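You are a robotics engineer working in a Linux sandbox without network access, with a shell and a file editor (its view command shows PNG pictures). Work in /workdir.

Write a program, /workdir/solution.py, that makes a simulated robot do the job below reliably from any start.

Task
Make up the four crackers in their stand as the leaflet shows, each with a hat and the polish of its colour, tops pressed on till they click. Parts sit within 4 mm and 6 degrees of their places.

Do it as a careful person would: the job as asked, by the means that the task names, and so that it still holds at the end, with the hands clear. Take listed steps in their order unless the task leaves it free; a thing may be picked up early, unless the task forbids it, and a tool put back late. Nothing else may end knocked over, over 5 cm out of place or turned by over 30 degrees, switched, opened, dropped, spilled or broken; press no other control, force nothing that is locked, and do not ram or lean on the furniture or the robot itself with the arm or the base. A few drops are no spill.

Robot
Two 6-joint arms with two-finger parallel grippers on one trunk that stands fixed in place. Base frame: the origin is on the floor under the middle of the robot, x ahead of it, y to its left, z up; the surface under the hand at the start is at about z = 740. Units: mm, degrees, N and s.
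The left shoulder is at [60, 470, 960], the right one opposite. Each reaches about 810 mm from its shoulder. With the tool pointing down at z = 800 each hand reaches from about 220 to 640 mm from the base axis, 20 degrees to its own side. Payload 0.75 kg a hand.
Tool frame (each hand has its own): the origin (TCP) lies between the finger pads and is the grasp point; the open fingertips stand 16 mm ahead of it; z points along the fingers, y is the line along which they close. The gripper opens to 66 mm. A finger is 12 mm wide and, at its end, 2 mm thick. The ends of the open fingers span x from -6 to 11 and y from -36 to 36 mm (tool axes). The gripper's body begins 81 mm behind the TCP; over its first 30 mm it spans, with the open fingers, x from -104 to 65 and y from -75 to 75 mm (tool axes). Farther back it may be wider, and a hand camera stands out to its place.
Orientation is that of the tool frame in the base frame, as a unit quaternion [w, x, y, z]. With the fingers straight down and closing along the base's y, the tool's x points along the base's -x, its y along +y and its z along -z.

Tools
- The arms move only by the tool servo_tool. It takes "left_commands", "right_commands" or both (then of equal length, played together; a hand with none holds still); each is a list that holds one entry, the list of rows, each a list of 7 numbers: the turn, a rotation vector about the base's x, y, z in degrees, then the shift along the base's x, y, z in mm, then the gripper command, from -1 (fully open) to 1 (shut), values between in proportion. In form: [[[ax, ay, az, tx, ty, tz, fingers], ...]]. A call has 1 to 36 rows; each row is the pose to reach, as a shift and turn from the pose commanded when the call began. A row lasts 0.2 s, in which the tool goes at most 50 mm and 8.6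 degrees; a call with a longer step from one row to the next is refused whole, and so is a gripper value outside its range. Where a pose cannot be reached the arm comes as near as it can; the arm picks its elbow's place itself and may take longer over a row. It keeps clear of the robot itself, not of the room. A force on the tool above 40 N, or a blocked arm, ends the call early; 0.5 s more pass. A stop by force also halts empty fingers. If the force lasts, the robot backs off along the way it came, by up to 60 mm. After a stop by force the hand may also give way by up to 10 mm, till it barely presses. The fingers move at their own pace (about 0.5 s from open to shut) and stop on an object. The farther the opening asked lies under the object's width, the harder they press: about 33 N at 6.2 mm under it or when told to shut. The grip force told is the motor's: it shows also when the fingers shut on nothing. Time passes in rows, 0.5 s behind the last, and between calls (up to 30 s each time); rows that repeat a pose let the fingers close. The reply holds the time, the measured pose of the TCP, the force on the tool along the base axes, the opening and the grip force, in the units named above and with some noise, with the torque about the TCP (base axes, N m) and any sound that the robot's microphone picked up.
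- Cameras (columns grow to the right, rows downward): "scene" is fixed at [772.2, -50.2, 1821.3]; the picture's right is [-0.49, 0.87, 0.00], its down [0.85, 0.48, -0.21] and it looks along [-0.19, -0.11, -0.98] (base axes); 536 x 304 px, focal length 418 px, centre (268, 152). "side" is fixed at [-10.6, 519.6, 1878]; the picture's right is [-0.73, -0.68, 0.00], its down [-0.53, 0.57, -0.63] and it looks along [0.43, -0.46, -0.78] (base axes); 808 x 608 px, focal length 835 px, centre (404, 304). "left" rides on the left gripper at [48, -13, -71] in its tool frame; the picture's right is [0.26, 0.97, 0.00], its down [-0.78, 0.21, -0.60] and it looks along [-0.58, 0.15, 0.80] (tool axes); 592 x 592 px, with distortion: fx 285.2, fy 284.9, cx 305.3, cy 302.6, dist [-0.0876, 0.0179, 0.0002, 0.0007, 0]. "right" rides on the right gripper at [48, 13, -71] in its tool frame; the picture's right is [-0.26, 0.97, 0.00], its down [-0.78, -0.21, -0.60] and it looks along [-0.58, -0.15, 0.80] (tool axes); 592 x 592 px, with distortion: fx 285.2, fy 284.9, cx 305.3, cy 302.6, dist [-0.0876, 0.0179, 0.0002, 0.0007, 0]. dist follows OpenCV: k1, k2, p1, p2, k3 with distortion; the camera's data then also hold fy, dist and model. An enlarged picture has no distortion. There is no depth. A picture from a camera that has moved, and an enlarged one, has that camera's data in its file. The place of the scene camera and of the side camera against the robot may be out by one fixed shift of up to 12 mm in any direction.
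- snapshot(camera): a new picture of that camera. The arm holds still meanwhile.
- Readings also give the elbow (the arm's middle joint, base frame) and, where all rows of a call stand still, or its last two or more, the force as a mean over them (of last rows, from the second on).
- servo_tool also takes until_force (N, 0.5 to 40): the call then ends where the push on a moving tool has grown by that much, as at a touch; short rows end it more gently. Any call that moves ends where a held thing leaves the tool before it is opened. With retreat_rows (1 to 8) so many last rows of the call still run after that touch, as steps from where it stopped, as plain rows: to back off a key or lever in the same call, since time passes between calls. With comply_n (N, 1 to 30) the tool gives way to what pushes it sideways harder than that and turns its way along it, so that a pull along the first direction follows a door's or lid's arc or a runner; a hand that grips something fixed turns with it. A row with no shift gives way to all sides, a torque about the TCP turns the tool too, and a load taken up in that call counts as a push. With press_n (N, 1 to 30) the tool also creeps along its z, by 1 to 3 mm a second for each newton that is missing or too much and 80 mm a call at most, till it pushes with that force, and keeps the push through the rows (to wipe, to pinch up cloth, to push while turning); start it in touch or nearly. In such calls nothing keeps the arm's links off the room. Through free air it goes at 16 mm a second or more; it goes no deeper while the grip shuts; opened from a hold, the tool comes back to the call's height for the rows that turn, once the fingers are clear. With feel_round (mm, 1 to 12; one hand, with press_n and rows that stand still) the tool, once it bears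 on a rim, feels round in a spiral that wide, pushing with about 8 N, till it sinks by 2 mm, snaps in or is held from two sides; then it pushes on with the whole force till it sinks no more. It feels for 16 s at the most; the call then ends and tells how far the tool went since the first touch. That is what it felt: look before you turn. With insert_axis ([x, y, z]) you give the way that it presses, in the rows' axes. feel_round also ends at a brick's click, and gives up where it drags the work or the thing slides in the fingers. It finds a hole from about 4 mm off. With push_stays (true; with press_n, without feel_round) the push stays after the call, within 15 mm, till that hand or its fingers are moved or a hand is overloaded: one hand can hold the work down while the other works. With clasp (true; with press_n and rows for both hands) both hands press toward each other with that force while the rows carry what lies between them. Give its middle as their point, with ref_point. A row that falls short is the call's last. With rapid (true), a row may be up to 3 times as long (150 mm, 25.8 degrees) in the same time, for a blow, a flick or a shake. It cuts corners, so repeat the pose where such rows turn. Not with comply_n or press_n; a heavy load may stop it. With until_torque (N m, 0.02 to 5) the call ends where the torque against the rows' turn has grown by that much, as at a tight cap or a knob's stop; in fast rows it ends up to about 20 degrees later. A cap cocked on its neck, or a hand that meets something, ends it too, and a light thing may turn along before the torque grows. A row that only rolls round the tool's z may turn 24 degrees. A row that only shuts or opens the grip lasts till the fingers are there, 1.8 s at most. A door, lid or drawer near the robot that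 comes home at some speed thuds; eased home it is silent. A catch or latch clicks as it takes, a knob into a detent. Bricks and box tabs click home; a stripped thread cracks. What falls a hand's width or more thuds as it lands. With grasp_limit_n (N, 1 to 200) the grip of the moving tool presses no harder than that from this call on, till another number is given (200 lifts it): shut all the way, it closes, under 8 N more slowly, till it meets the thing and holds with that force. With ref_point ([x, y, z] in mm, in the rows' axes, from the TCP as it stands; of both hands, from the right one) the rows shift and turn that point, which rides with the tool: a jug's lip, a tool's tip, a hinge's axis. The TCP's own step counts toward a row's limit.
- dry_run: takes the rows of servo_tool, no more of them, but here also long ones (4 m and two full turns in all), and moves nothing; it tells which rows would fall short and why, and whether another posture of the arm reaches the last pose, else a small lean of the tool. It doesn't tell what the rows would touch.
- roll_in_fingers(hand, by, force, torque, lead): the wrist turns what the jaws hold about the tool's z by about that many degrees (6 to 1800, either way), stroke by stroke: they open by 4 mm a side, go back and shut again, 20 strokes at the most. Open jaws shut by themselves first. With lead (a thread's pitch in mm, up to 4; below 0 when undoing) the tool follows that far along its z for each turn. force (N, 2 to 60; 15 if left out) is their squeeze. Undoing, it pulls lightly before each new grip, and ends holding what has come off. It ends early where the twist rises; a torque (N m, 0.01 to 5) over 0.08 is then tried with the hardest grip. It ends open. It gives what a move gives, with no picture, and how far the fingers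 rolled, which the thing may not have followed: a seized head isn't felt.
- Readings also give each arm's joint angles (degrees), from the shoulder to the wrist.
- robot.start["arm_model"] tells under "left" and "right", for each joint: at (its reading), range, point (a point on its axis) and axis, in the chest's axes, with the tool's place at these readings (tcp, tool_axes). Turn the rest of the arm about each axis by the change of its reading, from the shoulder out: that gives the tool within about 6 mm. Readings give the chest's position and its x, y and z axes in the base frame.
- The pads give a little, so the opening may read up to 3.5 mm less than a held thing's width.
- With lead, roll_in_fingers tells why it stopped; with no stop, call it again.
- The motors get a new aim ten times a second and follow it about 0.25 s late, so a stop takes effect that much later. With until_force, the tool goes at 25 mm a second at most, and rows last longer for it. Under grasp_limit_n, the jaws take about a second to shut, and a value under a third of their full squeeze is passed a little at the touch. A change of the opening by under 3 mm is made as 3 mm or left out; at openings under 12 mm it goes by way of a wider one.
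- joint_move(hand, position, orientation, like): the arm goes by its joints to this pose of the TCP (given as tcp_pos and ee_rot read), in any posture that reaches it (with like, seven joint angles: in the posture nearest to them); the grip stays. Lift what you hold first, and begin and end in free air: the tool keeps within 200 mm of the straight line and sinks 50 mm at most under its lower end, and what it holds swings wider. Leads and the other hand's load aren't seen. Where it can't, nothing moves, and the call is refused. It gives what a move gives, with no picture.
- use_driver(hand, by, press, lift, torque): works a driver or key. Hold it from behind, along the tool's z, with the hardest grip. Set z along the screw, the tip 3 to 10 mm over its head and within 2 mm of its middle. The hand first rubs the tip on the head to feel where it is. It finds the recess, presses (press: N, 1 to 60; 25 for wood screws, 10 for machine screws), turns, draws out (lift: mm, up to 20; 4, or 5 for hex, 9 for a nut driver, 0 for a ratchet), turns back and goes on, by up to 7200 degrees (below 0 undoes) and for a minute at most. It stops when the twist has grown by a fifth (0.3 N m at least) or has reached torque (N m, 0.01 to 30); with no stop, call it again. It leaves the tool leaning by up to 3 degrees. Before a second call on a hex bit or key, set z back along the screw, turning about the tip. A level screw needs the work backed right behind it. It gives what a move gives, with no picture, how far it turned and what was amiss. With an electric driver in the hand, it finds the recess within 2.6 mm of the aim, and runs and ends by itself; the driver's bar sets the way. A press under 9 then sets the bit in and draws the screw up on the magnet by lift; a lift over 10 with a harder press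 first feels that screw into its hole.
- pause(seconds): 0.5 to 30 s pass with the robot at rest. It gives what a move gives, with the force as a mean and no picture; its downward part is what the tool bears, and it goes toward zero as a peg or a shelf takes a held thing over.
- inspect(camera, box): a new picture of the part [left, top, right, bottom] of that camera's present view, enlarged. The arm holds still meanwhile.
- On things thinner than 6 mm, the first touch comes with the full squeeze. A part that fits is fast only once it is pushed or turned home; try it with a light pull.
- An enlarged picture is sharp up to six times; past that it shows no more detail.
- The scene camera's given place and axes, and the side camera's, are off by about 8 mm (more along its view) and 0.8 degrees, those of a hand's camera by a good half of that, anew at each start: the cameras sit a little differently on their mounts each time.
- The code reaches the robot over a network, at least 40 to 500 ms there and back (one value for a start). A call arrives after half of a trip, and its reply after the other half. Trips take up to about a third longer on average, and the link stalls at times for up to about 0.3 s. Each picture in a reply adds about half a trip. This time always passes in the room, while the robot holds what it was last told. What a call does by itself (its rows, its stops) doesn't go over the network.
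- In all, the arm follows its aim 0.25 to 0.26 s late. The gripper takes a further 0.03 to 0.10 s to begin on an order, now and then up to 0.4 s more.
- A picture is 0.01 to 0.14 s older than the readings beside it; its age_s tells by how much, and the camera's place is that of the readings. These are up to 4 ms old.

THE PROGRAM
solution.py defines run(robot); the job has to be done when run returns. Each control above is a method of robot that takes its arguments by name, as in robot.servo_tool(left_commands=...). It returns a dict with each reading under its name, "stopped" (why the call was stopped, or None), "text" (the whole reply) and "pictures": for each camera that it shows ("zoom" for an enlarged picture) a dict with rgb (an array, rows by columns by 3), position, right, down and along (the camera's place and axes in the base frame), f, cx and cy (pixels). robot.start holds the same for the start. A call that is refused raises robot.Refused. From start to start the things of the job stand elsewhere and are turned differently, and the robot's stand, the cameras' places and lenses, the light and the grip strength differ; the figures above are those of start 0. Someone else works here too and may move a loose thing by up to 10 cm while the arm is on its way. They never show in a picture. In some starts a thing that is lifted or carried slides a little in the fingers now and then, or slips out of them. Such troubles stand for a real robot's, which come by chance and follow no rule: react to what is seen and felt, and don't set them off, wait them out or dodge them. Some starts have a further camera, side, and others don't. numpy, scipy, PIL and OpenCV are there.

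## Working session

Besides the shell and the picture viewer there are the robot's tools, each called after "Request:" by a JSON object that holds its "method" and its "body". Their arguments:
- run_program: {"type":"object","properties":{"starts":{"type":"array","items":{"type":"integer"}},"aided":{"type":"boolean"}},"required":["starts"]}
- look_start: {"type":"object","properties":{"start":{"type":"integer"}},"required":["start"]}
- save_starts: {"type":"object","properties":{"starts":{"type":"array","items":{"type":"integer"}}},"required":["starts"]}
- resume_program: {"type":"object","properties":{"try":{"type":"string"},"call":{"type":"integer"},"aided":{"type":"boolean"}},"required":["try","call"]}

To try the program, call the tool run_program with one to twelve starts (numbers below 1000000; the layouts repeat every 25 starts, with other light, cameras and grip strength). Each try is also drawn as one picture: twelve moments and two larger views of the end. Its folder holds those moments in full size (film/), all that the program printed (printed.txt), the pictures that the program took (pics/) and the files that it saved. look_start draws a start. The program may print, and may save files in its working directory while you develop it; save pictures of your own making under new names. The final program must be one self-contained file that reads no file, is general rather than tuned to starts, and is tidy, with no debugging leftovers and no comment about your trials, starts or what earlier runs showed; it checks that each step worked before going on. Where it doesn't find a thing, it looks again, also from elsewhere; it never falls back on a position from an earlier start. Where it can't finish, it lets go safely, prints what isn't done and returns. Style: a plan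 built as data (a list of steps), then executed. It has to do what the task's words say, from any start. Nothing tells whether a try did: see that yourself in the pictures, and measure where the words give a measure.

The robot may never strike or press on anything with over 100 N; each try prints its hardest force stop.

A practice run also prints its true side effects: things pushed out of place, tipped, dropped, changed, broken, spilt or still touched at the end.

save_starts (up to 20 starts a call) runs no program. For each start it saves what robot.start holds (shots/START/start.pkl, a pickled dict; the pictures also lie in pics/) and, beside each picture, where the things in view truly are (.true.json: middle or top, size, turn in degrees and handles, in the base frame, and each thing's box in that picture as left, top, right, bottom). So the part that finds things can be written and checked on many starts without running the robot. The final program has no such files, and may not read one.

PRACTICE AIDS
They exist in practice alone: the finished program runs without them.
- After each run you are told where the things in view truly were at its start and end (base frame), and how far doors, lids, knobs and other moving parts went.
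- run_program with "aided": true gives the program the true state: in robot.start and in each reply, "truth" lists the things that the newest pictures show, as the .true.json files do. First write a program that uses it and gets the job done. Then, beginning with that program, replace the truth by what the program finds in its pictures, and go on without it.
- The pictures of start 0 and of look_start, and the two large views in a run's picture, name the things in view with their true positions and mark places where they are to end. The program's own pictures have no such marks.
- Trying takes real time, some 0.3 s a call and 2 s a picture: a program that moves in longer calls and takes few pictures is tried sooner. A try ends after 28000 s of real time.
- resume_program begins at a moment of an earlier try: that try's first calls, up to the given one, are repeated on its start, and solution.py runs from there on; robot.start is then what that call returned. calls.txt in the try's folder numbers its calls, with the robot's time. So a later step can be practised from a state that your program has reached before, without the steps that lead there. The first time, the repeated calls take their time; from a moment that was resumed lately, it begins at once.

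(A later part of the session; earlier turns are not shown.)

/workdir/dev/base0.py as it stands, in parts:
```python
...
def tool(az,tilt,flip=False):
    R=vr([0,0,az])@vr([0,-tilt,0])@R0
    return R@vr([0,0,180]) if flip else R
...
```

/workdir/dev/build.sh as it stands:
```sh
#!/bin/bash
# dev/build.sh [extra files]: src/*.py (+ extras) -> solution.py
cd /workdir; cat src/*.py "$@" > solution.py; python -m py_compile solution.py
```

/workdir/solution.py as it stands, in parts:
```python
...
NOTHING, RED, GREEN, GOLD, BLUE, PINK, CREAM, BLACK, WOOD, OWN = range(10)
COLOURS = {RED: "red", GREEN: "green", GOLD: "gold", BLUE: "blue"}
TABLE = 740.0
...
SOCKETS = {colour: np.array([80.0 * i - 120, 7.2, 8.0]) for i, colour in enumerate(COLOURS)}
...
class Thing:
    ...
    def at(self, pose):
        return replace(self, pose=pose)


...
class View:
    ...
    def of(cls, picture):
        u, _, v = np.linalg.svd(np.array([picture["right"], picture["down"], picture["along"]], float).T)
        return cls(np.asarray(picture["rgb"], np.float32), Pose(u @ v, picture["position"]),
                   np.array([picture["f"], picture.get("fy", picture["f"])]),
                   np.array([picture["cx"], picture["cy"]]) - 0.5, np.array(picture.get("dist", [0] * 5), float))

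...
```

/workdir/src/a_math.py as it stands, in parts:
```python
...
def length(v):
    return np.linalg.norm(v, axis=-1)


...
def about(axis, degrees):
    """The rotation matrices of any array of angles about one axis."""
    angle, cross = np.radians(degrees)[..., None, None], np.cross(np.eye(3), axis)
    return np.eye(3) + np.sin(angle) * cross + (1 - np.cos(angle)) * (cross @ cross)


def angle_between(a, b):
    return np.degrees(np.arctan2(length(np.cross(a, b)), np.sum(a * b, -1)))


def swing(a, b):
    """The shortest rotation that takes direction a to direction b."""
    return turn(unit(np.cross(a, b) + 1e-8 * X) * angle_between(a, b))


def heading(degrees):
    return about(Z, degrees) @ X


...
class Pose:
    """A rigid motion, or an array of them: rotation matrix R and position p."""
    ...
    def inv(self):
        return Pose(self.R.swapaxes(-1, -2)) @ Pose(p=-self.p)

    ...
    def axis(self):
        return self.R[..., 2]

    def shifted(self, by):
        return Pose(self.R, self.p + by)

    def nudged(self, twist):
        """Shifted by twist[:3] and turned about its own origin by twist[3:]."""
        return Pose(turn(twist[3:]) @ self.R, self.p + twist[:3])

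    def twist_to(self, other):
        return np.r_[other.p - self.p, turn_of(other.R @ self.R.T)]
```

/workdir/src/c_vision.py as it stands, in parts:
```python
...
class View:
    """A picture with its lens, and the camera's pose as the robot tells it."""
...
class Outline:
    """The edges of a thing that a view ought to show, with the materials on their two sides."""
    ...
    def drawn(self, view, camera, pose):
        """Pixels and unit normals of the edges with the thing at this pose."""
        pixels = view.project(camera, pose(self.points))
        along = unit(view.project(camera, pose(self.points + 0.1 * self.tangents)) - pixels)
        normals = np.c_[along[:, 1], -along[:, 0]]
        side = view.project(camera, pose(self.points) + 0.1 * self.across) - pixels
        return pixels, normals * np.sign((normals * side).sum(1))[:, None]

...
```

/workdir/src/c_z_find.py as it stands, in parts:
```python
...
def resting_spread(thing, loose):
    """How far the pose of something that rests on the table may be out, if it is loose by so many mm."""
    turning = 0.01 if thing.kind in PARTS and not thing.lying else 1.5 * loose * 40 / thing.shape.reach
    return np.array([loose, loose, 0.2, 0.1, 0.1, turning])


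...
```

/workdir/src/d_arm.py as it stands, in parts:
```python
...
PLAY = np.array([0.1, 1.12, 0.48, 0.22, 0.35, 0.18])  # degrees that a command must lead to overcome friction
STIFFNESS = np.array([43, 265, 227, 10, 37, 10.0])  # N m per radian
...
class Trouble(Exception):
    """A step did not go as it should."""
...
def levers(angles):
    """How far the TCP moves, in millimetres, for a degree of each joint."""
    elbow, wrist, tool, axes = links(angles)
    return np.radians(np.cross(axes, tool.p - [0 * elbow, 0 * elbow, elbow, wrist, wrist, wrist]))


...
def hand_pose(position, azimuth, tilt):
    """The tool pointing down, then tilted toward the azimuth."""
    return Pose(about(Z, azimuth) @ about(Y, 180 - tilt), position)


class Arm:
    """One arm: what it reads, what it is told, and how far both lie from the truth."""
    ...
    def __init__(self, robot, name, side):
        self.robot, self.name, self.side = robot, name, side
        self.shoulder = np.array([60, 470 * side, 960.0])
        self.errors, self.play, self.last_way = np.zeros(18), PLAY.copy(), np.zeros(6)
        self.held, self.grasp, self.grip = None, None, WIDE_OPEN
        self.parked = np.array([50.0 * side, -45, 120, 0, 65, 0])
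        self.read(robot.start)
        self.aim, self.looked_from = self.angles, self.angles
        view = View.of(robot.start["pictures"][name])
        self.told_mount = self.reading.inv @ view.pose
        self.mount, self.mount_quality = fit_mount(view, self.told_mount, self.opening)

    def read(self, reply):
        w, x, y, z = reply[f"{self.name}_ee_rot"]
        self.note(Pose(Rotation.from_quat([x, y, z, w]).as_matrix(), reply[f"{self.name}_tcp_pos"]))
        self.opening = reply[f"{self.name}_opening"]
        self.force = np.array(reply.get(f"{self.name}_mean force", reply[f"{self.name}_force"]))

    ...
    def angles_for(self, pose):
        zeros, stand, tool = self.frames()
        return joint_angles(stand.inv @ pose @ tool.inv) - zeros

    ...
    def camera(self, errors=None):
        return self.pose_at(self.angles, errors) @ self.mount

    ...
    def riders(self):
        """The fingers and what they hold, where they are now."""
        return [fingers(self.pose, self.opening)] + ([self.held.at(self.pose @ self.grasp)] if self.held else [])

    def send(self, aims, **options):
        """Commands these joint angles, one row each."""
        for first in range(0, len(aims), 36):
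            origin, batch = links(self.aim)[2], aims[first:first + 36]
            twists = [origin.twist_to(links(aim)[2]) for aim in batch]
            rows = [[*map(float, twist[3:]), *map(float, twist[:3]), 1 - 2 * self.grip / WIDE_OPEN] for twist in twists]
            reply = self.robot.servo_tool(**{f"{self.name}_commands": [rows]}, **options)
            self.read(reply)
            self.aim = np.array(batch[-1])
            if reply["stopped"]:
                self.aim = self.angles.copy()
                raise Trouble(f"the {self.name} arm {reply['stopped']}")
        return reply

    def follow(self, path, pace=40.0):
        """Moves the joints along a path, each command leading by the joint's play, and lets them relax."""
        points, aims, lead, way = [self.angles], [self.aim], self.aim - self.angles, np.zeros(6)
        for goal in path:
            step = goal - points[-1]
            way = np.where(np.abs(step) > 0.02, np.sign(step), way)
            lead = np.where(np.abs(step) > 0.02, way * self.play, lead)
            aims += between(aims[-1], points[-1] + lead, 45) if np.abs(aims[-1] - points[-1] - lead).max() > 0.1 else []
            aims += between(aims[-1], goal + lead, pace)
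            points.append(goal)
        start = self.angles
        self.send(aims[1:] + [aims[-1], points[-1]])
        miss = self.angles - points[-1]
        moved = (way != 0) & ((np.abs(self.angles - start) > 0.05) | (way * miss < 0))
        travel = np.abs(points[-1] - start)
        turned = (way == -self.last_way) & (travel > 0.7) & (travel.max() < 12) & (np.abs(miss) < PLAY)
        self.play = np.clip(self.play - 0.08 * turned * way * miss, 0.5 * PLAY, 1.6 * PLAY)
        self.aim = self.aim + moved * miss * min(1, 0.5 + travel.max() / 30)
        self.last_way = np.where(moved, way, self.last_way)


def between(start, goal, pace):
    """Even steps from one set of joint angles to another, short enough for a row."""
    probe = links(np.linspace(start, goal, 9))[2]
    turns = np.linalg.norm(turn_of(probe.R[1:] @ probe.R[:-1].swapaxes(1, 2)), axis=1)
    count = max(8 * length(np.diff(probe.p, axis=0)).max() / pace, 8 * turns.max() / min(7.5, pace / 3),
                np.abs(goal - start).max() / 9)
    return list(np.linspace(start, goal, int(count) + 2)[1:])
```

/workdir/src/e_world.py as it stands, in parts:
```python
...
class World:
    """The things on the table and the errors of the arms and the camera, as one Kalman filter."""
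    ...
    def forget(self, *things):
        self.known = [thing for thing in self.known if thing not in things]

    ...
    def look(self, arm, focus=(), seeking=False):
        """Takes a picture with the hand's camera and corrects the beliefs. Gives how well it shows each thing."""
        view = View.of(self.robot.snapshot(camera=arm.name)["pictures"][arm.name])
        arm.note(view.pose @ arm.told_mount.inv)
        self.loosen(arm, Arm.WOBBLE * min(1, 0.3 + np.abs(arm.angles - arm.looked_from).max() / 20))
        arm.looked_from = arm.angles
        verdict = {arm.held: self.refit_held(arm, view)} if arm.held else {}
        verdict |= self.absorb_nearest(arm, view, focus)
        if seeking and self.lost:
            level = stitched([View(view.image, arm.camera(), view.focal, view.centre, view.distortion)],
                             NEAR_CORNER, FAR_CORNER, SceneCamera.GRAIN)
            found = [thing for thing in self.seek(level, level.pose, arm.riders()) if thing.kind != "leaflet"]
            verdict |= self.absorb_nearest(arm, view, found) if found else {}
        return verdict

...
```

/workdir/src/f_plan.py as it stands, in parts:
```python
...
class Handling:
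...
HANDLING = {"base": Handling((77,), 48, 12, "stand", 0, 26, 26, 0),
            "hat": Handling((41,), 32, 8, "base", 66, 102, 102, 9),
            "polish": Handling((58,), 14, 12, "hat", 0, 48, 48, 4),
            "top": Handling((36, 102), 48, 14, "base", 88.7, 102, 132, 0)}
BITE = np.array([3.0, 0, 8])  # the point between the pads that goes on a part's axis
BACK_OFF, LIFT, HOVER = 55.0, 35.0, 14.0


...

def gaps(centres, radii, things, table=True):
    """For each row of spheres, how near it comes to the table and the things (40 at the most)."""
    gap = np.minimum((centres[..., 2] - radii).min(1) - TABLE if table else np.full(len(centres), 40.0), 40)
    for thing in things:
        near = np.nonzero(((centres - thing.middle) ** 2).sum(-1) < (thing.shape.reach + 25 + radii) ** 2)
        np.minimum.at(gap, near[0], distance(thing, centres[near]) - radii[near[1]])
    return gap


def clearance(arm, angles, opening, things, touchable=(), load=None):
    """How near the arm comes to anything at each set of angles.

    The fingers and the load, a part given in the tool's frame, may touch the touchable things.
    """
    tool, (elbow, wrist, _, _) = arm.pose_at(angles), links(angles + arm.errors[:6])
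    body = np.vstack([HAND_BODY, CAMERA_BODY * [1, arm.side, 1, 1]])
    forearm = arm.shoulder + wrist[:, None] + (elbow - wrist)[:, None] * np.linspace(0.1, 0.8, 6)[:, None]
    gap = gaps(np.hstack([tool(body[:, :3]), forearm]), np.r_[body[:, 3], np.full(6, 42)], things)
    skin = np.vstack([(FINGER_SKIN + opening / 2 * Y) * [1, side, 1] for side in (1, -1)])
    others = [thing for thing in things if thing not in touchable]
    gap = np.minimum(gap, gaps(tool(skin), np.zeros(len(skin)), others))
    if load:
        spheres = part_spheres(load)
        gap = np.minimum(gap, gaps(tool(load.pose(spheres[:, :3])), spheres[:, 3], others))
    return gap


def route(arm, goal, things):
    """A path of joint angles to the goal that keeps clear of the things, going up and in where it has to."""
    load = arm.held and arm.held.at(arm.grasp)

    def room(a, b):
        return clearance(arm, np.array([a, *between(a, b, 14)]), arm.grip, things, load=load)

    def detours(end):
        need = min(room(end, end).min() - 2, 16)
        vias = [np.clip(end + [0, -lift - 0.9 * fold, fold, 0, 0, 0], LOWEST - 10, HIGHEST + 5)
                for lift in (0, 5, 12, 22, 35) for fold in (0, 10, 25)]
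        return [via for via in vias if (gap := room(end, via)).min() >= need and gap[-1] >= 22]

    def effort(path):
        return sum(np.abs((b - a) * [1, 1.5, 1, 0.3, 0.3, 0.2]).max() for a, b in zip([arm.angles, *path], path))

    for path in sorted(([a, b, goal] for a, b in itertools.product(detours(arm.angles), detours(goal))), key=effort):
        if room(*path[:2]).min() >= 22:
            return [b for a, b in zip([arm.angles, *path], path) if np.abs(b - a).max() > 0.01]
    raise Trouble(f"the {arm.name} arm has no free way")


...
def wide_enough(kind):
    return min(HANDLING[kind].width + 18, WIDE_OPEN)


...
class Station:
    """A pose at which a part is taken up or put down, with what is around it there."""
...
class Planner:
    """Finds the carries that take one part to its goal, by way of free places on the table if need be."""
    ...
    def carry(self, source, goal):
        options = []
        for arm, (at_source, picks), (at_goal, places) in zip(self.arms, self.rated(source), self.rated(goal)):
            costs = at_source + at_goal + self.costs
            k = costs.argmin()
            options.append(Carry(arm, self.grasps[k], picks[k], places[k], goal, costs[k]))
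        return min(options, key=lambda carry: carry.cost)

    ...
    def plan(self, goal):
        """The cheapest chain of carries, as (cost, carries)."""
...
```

```bash
cd /workdir
python - <<'E'
import re
p='/workdir/src/d_arm.py'; s=open(p).read()
s=s.replace('''        self.last_way = np.where(moved, way, self.last_way)

''','''        self.last_way = np.where(moved, way, self.last_way)

    def move(self, pose, pace=12.0):
        """Moves the tool along a straight line."""
        start, twist = self.pose, self.pose.twist_to(pose)
        shares = np.linspace(0, 1, int(length(twist[:3]) / 18) + 2)[1:]
        path = [self.angles_for(start.nudged(share * twist)) for share in shares]
        if not (np.abs(np.diff([self.angles, *path], axis=0)) < 60).all():
            raise Trouble(f"the {self.name} arm cannot go straight to where it should")
        self.follow(path, pace)

    def settle(self, pose, tolerance, point=(0, 0, 0), tries=5):
        """Moves till a point of the tool is as near to its place as this, and half as near in height."""
        for _ in range(tries):
            if length((self.pose(point) - pose(point)) * [1, 1, 0.5]) < tolerance and length(self.pose.twist_to(pose)[3:]) < 1.5:
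                return
            self.move(pose)

    def set_grip(self, opening, force=200):
        self.grip = opening
        self.send([self.aim] * 2, grasp_limit_n=force)

    def bear(self, pose, force):
        """Pushes with this force against what holds the tool at this pose."""
        angles = self.angles_for(pose)
        torques = np.degrees(levers(angles) @ force) / 1000
        lead = np.degrees(torques / STIFFNESS) + self.play * np.clip(torques / np.radians(PLAY * STIFFNESS), -1, 1)
        return self.send(between(self.aim, angles + lead, 3) + [angles + lead] * 2)

''',1)
open(p,'w').write(s)

p='/workdir/src/f_plan.py'; s=open(p).read()
s=s.replace('''def gaps(centres, radii, things, table=True):
    """For each row of spheres, how near it comes to the table and the things (40 at the most)."""
    gap = np.minimum((centres[..., 2] - radii).min(1) - TABLE if table else np.full(len(centres), 40.0), 40)''','''def gaps(centres, radii, things, floor):
    """For each row of spheres, how near it comes to the floor and the things (40 at the most)."""
    gap = np.minimum((centres[..., 2] - radii).min(1) - floor, 40)''')
s=s.replace("touchable=(), load=None):","touchable=(), load=None, floor=TABLE):")
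s=s.replace("np.full(6, 42)], things)","np.full(6, 42)], things, floor)").replace("np.zeros(len(skin)), others))","np.zeros(len(skin)), others, floor))").replace("spheres[:, 3], others))","spheres[:, 3], others, floor))")
s=s.replace('''    def room(a, b):
        return clearance(arm, np.array([a, *between(a, b, 14)]), arm.grip, things, load=load)
''','''    def room(a, b, floor=TABLE):
        return clearance(arm, np.array([a, *between(a, b, 14)]), max(arm.grip, arm.opening), things, (), load, floor)
''')
s=s.replace("return [via for via in vias if (gap := room(end, via)).min() >= need and gap[-1] >= 22]","return [via for via in vias if room(via, via, CRUISE).min() >= 22 and room(end, via).min() >= need]")
s=s.replace("if room(*path[:2]).min() >= 22:","if room(*path[:2], CRUISE).min() >= 22:")
s=s.replace("BACK_OFF, LIFT, HOVER = 55.0, 35.0, 14.0","BACK_OFF, LIFT, HOVER = 55.0, 35.0, 14.0\nCRUISE = TABLE + 110  # long ways keep over anything loose, wherever it may have got to")
open(p,'w').write(s)
E
cat > src/g_job.py <<'E'


# ------------------------------------------------------------------------------------- the job

# Where the hands go to look the table over: bearing from the shoulder (inward), reach, height, roll and lean.
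LOOKOUTS = ((40, 330, 1040, 0, 0), (70, 380, 1020, -35, 12), (40, 500, 1020, 30, -12), (5, 400, 1030, -20, 10),
            (-20, 330, 1020, 25, 0))


@dataclass
class Step:
    action: str
    kind: str
    colour: int

    def __str__(self):
        return f"{self.action} the {self.kind} of the {COLOURS[self.colour]} cracker"


def backed(tool, by):
    return tool.shifted(-by * tool.axis)


class Job:
    """Carries out the steps, and keeps track of which parts are in their places."""

    def __init__(self, robot):
        self.world = World(robot)
        self.fitted = {}

    def park(self, arm):
        if np.abs(arm.angles - arm.parked).max() > 8:
            arm.follow(route(arm, arm.parked, self.world.known))

    def travel(self, arm, pose):
        for other in self.world.arms:
            if other is not arm:
                self.park(other)
        arm.follow(route(arm, arm.angles_for(pose), self.world.known))

    def survey(self):
        for arm in self.world.arms:
            self.park(arm)
        self.world.survey()

    def look_around(self):
        for arm in self.world.arms:
            for inward, reach, height, roll, lean in LOOKOUTS:
                azimuth = -arm.side * inward
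                pose = hand_pose((arm.shoulder + reach * heading(azimuth)) * [1, 1, 0] + height * Z, azimuth, 0)
                self.travel(arm, pose @ Pose(about(X, lean) @ about(Z, roll)))
                self.world.look(arm, seeking=True)

    def watch(self, arm, *things):
        """Looks at the things and at what the hand holds; all have to be about where they are believed."""
        for thing, quality in self.world.look(arm, things).items():
            if quality < MISSING and (thing in things or thing is arm.held):
                raise Trouble(f"{thing} is not where it was")

    def take(self, thing, carry):
        arm, how = carry.arm, HANDLING[thing.kind]
        hold = thing.pose.inv @ carry.pick
        arm.grip = wide_enough(thing.kind)
        self.travel(arm, backed(carry.pick, BACK_OFF + 10))
        self.watch(arm, thing)
        for back in (BACK_OFF - 15, 0):
            arm.settle(backed(thing.pose @ hold, back), 2.5)
            self.watch(arm, thing)
        arm.settle(thing.pose @ hold, 1.5)
        arm.set_grip(0, how.squeeze)
        if abs(arm.opening - how.width + 1.5) > 5:
            raise Trouble(f"the fingers closed to {arm.opening:.0f} mm on {thing}")
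        arm.held, arm.grasp = thing, arm.pose.inv @ thing.pose
        self.world.forget(thing)
        arm.move(arm.pose.shifted(LIFT * Z))
        self.watch(arm)

    def let_go(self, arm, pose, spread):
        thing, arm.held = arm.held, None
        arm.set_grip(wide_enough(thing.kind))
        self.world.put(thing, pose, spread)
        arm.move(backed(arm.pose, BACK_OFF))
        self.watch(arm, thing)

    def set_down(self, carry):
        arm, thing, place = carry.arm, carry.arm.held, carry.place @ carry.grasp
        self.travel(arm, place.shifted(LIFT * Z) @ arm.grasp.inv)
        self.watch(arm)
        arm.settle(place.shifted(10 * Z) @ arm.grasp.inv, 2)
        self.watch(arm)
        arm.settle(place @ arm.grasp.inv, 1.2, tries=2)
        self.let_go(arm, place, resting_spread(thing.at(place), 3))

    def host(self, kind, colour):
        return self.world.stand if kind == "base" else self.fitted[HANDLING[kind].host, colour]

    def seat(self, kind, colour):
        return self.host(kind, colour).pose @ Pose(p=SOCKETS[colour] if kind == "base" else HANDLING[kind].seat * Z)

    def goal(self, thing, colour):
        how = HANDLING[thing.kind]
        hosts = [self.world.stand] + [part for (_, its), part in self.fitted.items() if its == colour]
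        return Station(self.seat(thing.kind, colour).shifted(how.drop * Z), self.around(thing), hosts,
                       how.clear - how.seat - how.drop + HOVER)

    def around(self, thing):
        return [other for other in self.world.known if other is not thing]

    def insert(self, carry, colour):
        arm, thing = carry.arm, carry.arm.held
        how, host, planned = HANDLING[thing.kind], self.host(thing.kind, colour), carry.place @ carry.grasp
        depth = how.mouth - how.seat

        def over_seat(height):
            seat = self.seat(thing.kind, colour)
            return Pose(swing(planned.axis, seat.axis) @ planned.R, seat(height * Z)) @ arm.grasp.inv

        def height():
            return self.seat(thing.kind, colour).inv(arm.pose(arm.grasp.p))[2]

        self.travel(arm, over_seat(how.clear - how.seat + HOVER + 10))
        self.watch(arm, host)
        arm.settle(over_seat(how.clear - how.seat + 8), 2, arm.grasp.p)
        self.watch(arm, host)
        for _ in range(5):
            arm.settle(over_seat(depth + 4), 1.2, arm.grasp.p)
            self.watch(arm, host)
            arm.settle(over_seat(depth + 3), 0.8, arm.grasp.p)
            arm.move(over_seat(depth - 7), 5)
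            self.watch(arm, host)
            if height() < depth - 3.5:
                break
        else:
            raise Trouble(f"{thing} does not go into its place")
        arm.move(over_seat(how.drop), 8)
        self.watch(arm, host)
        if thing.kind == "top":
            for force in range(4, 35, 3):
                if "click" in arm.bear(over_seat(height()), -force * Z)["text"]:
                    break
            arm.bear(arm.pose, 0 * Z)
            self.watch(arm, host)
        self.let_go(arm, over_seat(0) @ arm.grasp, [1.5, 1.5, 3, 1.5, 1.5, 0.01])

    def fit(self, kind, colour):
        while (kind, colour) not in self.fitted:
            loose = [thing for thing in self.world.known if thing.kind == kind and thing.colour in (colour, PINK)
                     and thing not in self.fitted.values()]
            if not loose:
                raise Trouble(f"no {kind} is to be seen")
            thing = min(loose, key=lambda thing: length(thing.middle - self.seat(kind, colour).p))
            cost, carries = Planner(self.world.arms, thing, self.around(thing)).plan(self.goal(thing, colour))
            if not np.isfinite(cost):
                raise Trouble(f"{thing} is out of reach")
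            self.take(thing, carries[0])
            if len(carries) > 1:
                self.set_down(carries[0])
            else:
                self.insert(carries[0], colour)
                self.fitted[kind, colour] = thing
E
cat > dev/x_dbg.py <<'E'


# ---- development layer (never part of the final program)
import pickle, time, traceback, os
np.set_printoptions(precision=1, suppress=True, linewidth=200)
T0 = time.time(); N = dict(call=0, look=0); LOG = open('log.txt', 'w')
def log(*a):
    print(f"[{N['call']}]", *a, file=LOG, flush=True)
def say(*a):
    log(*a); print(f"[{N['call']}]", *a, flush=True)
class Spy:
    def __init__(s, r): s.r = r; s.start = r.start; s.Refused = r.Refused; s.last = None
    def __getattr__(s, name):
        f = getattr(s.r, name)
        def g(**k):
            rep = f(**k); N['call'] += 1; s.last = rep
            odd = {x: rep[x] for x in rep if x not in s.start and 'mean' not in x}
            if rep.get('stopped') or (odd and name == 'servo_tool'): log('   !!', name, rep.get('stopped'), odd, rep['text'][:200].replace('\n', ' | '))
            if name in ('snapshot',): s.pic = rep['pictures']
            return rep
        return g
def _overlay(view, cam, things, im, col, others=()):
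    for t in things:
        o = Outline(view, cam, t, [x for x in list(things) + list(others) if x is not t], spacing=4)
        if len(o):
            for u in o.drawn(view, cam, t.pose)[0] + .5:
                if 0 <= u[0] < im.shape[1] and 0 <= u[1] < im.shape[0]: im[int(u[1]), int(u[0])] = col
    return im
def _short(t): return (COLOURS.get(t.colour, '')[:2] + t.kind[0]) if t.kind in PARTS else t.kind
_look = World.look
def look(self, arm, focus=(), seeking=False):
    before = arm.pose; rel = [arm.pose.inv(t.pose.p) for t in focus]; g0 = arm.grasp; t0 = time.process_time()
    state = pickle.dumps(dict(errors=[a.errors for a in self.arms], cov=self.covariance, things=[(t.kind, t.colour, t.pose.R, t.pose.p, t in self.known) for t in self.things],
                              arm=arm.name, mount=(arm.mount.R, arm.mount.p), told=(arm.told_mount.R, arm.told_mount.p), opening=arm.opening, focus=[self.things.index(t) for t in focus],
                              held=arm.held and (self.things.index(arm.held), arm.grasp.R, arm.grasp.p), looked=arm.looked_from))
    v = _look(self, arm, focus, seeking); t1 = time.process_time(); N['look'] += 1
    view = View.of(self.robot.pic[arm.name]); im = view.image.astype(np.uint8)[:, :, ::-1].copy()
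    pickle.dump((state, self.robot.pic[arm.name]), open(f"L{N['call']:04d}.pkl", 'wb'))
    r = arm.riders(); near = [t for t in self.known if arm.camera().inv(t.middle)[2] > 0]
    _overlay(view, arm.camera(), near, im, (0, 255, 255), r); _overlay(view, arm.camera(), r[1:], im, (255, 255, 0), near + r[:1])
    cv2.imwrite(f"L{N['call']:04d}.jpg", im, [1, 92])
    s = f"   look {arm.name[0]} {t1 - t0:.1f}s jump {before.twist_to(arm.pose)} " + ' '.join(f"{_short(t)}:{q:.2f}" for t, q in v.items())
    for t, a in zip(focus, rel): s += f" | {_short(t)} moved {arm.pose.inv(t.pose.p) - a} at {t.pose.p} ax {t.pose.axis[:2] * 57.3}"
    if arm.held: s += f" | grasp d {g0.twist_to(arm.grasp)} end {arm.pose(arm.grasp.p)}"
    log(s); return v
World.look = look
_move = Arm.move
def move(self, pose, pace=12.0):
    d = self.pose.twist_to(pose); _move(self, pose, pace); log(f"   move {self.name[0]} by {d[:3]} miss {pose.twist_to(self.pose)} F {self.force} open {self.opening}")
Arm.move = move
_grip = Arm.set_grip
def set_grip(self, opening, force=200):
    _grip(self, opening, force); log(f"   grip {opening} {force} -> {self.opening} ff {self.robot.last[self.name + '_finger_force']}")
Arm.set_grip = set_grip
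_bear = Arm.bear
def bear(self, pose, force):
    r = _bear(self, pose, force); log(f"   bear {force} miss {pose.twist_to(self.pose)} end {self.pose(self.grasp.p)} F {self.force} open {self.opening} {'CLICK' if 'click' in r['text'] else ''}"); return r
Arm.bear = bear
_route = route
def route(arm, goal, things):
    t0 = time.process_time(); p = _route(arm, goal, things); log(f"   route {arm.name[0]} {time.process_time() - t0:.1f}s", *[q.round() for q in p]); return p
route = route
def _wrap(name, text):
    f = getattr(Job, name)
    def g(self, *a, **k):
        log(f"{name} {text(*a)} t={time.time() - T0:.0f}"); return f(self, *a, **k)
    setattr(Job, name, g)
_wrap('take', lambda t, c: f"{t} {t.middle} {c.arm.name} tilt {angle_between(c.grasp.axis, -Z):.0f} bite {c.grasp.inv(BITE)[2]:.0f} flip {c.grasp.axis[0] > 0.01} cost {c.cost:.1f}")
_wrap('set_down', lambda c: f"{c.goal.pose.p}")
_wrap('insert', lambda c, col: f"{COLOURS[col]}")
_survey = World.survey
def survey(self):
    t0 = time.process_time(); _survey(self); say(f"survey {time.process_time() - t0:.0f}s lost", [str(t) for t in self.lost])
World.survey = survey
def report(world):
    for t in world.known: log(f"   {t} {t.middle} ax {t.pose.axis * 57.3}")
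    for a in world.arms: log('  ', a.name, 'errors', a.errors, 'mountq', a.mount_quality)
E
cat > dev/x_t1.py <<'E'
def run(robot):
    job = Job(Spy(robot))
    try:
        job.survey(); report(job.world); job.look_around(); report(job.world); say('lost', [str(t) for t in job.world.lost])
        for kind in PARTS: job.fit(kind, BLUE); say('done', kind)
    except Trouble:
        say(traceback.format_exc()[-600:])
    report(job.world)
E
dev/build.sh dev/x_dbg.py dev/x_t1.py
```

```text
(no output)
```

Request:
{"method": "run_program", "body": {"starts": [0,3]}}

```text
start 0: the program ran to its end; ended at 195 s after 81 calls; force stops 0; side effects: none; picture: runs/015_start0/film.png
truly, at the start (base frame, mm): cracker stand middle [653.0, -80.0, 757.0], turned 91.0 degrees; red cracker base middle [499.0, -271.0, 791.0], turned 93.0 degrees; rolled paper hat middle [541.0, -13.0, 764.0], turned -7.0 degrees; red nail polish middle [535.0, 175.0, 773.0], turned -16.0 degrees; green cracker base middle [639.0, 174.0, 791.0], turned -54.0 degrees; rolled paper hat middle [479.0, -17.0, 764.0], turned 17.0 degrees; green nail polish middle [612.0, -420.0, 773.0], turned 81.0 degrees; gold cracker base middle [708.0, -387.0, 791.0], turned 33.0 degrees; rolled paper hat middle [402.0, -360.0, 764.0], turned -85.0 degrees; gold nail polish middle [621.0, -377.0, 773.0], turned 167.0 degrees; blue cracker base middle [367.0, -11.0, 791.0], turned 173.0 degrees; rolled paper hat middle [483.0, -484.0, 764.0], turned -157.0 degrees; blue nail polish middle [635.0, -312.0, 773.0], turned -41.0 degrees; red cracker top middle [570.0, 271.0, 764.0], turned -19.0 degrees; green cracker top middle [407.0, -180.0, 764.0], turned -121.0 degrees; gold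 cracker top middle [416.0, 157.0, 764.0], turned 124.0 degrees
truly, at the end (base frame, mm): cracker stand middle [653.0, -80.0, 757.0], turned 91.0 degrees; red cracker base middle [499.0, -271.0, 791.0], turned 93.0 degrees; rolled paper hat middle [534.0, 59.0, 764.0], turned -9.0 degrees; red nail polish middle [535.0, 175.0, 773.0], turned -16.0 degrees; green cracker base middle [639.0, 174.0, 791.0], turned -54.0 degrees; rolled paper hat middle [479.0, -17.0, 764.0], turned 17.0 degrees; green nail polish middle [612.0, -420.0, 773.0], turned 81.0 degrees; gold cracker base middle [708.0, -387.0, 791.0], turned 33.0 degrees; rolled paper hat middle [402.0, -360.0, 764.0], turned -85.0 degrees; gold nail polish middle [621.0, -377.0, 773.0], turned 167.0 degrees; blue cracker base middle [644.0, 40.0, 799.0], turned 123.0 degrees; rolled paper hat middle [483.0, -484.0, 764.0], turned -157.0 degrees; blue nail polish middle [635.0, -312.0, 773.0], turned -41.0 degrees; red cracker top middle [570.0, 271.0, 764.0], turned -19.0 degrees; green cracker top middle [407.0, -180.0, 764.0], turned -121.0 degrees; gold cracker top middle [416.0, 157.0, 764.0], turned 124.0 degrees
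[11] survey 18s lost ['the stand', 'green base', 'green polish']
[32] lost []
[76] done base
[81] say('done', kind)
                       ~~~~~~~^^^^^^^^^^^^
  File "solution.py", line 1332, in fit
    self.take(thing, carries[0])
    ~~~~~~~~~^^^^^^^^^^^^^^^^^^^
  File "solution.py", line 1403, in g
    log(f"{name} {text(*a)} t={time.time() - T0:.0f}"); return f(self, *a, **k)
                                                               ~^^^^^^^^^^^^^^^
  File "solution.py", line 1245, in take
    self.watch(arm, thing)
    ~~~~~~~~~~^^^^^^^^^^^^
  File "solution.py", line 1235, in watch
    raise Trouble(f"{thing} is not where it was")
<run_path>.Trouble: the hat is not where it was

start 3: the program crashed; ended at 153 s after 77 calls; force stops 0; side effects: cr hat3 is still touched; picture: runs/015_start3/film.png
truly, at the start (base frame, mm): cracker stand middle [609.0, -86.0, 757.0], turned -109.0 degrees; red cracker base middle [445.0, -194.0, 791.0], turned -13.0 degrees; rolled paper hat middle [677.0, 139.0, 764.0], turned 165.0 degrees; red nail polish middle [352.0, -27.0, 773.0], turned -67.0 degrees; green cracker base middle [453.0, 324.0, 791.0], turned 125.0 degrees; rolled paper hat middle [427.0, 99.0, 764.0], turned 1.0 degrees; green nail polish middle [616.0, -286.0, 773.0], turned 1.0 degrees; gold cracker base middle [334.0, -247.0, 791.0], turned 149.0 degrees; rolled paper hat middle [272.0, -357.0, 764.0], turned -39.0 degrees; gold nail polish middle [448.0, -118.0, 773.0], turned -77.0 degrees; blue cracker base middle [258.0, -15.0, 791.0], turned -27.0 degrees; rolled paper hat middle [676.0, -315.0, 764.0], turned 75.0 degrees; blue nail polish middle [515.0, -296.0, 773.0], turned -76.0 degrees; red cracker top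 middle [589.0, 232.0, 764.0], turned -177.0 degrees; green cracker top middle [403.0, -497.0, 764.0], turned 159.0 degrees; gold cracker top middle [407.0, 7.0, 764.0], turned -91.0 degrees
truly, at the end (base frame, mm): cracker stand middle [609.0, -86.0, 757.0], turned -109.0 degrees; red cracker base middle [445.0, -194.0, 791.0], turned -13.0 degrees; rolled paper hat middle [677.0, 139.0, 764.0], turned 165.0 degrees; red nail polish middle [352.0, -27.0, 773.0], turned -67.0 degrees; green cracker base middle [453.0, 324.0, 791.0], turned 125.0 degrees; rolled paper hat middle [427.0, 99.0, 764.0], turned 1.0 degrees; green nail polish middle [616.0, -286.0, 773.0], turned 1.0 degrees; gold cracker base middle [334.0, -247.0, 791.0], turned 149.0 degrees; rolled paper hat middle [272.0, -357.0, 764.0], turned -39.0 degrees; gold nail polish middle [448.0, -118.0, 773.0], turned -77.0 degrees; blue cracker base middle [577.0, -203.0, 799.0], turned -61.0 degrees; rolled paper hat middle [677.0, -314.0, 797.0], turned 75.0 degrees; blue nail polish middle [515.0, -296.0, 773.0], turned -76.0 degrees; red cracker top middle [589.0, 232.0, 764.0], turned -177.0 degrees; green cracker top middle [403.0, -497.0, 764.0], turned 159.0 degrees; gold cracker top middle [407.0, 7.0, 764.0], turned -91.0 degrees
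 File "solution.py", line 1336, in fit
    self.insert(carries[0], colour)
    ~~~~~~~~~~~^^^^^^^^^^^^^^^^^^^^
  File "solution.py", line 1403, in g
    log(f"{name} {text(*a)} t={time.time() - T0:.0f}"); return f(self, *a, **k)
                                                               ~^^^^^^^^^^^^^^^
  File "solution.py", line 1298, in insert
    self.travel(arm, over_seat(how.clear - how.seat + HOVER + 10))
    ~~~~~~~~~~~^^^^^^^^^^^^^^^^^^^^^^^^^^^^^^^^^^^^^^^^^^^^^^^^^^^
  File "solution.py", line 1216, in travel
    arm.follow(route(arm, arm.angles_for(pose), self.world.known))
               ~~~~~^^^^^^^^^^^^^^^^^^^^^^^^^^^^^^^^^^^^^^^^^^^^^
  File "solution.py", line 1398, in route
    t0 = time.process_time(); p = _route(arm, goal, things); log(f"   route {arm.name[0]} {time.process_time() - t0:.1f}s", *[q.round() for q in p]); return p
                                  ~~~~~~^^^^^^^^^^^^^^^^^^^
  File "solution.py", line 1066, in route
    for path in sorted(([a, b, goal] for a, b in itertools.product(detours(arm.angles), detours(goal))), key=effort):
                                                                                        ~~~~~~~^^^^^^
  File "solution.py", line 1058, in detours
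    need = min(room(end, end).min() - 2, 16)
               ~~~~^^^^^^^^^^
  File "solution.py", line 1055, in room
    return clearance(arm, np.array([a, *between(a, b, 14)]), max(arm.grip, arm.opening), things, (), load, floor)
                                        ~~~~~~~^^^^^^^^^^
  File "solution.py", line 819, in between
    turns = np.linalg.norm(turn_of(probe.R[1:] @ probe.R[:-1].swapaxes(1, 2)), axis=1)
                           ~~~~~~~^^^^^^^^^^^^^^^^^^^^^^^^^^^^^^^^^^^^^^^^^^^
  File "solution.py", line 30, in turn_of
    return Rotation.from_matrix(matrix).as_rotvec(degrees=True)
           ~~~~~~~~~~~~~~~~~~~~^^^^^^^^
  File "scipy/spatial/transform/_rotation.pyx", line 1159, in scipy.spatial.transform._rotation.Rotation.from_matrix
    u, s, vh = gufunc(a, signature=signature)
               ~~~~~~^^^^^^^^^^^^^^^^^^^^^^^^
    raise LinAlgError("SVD did not converge")
numpy.linalg.LinAlgError: SVD did not converge
```

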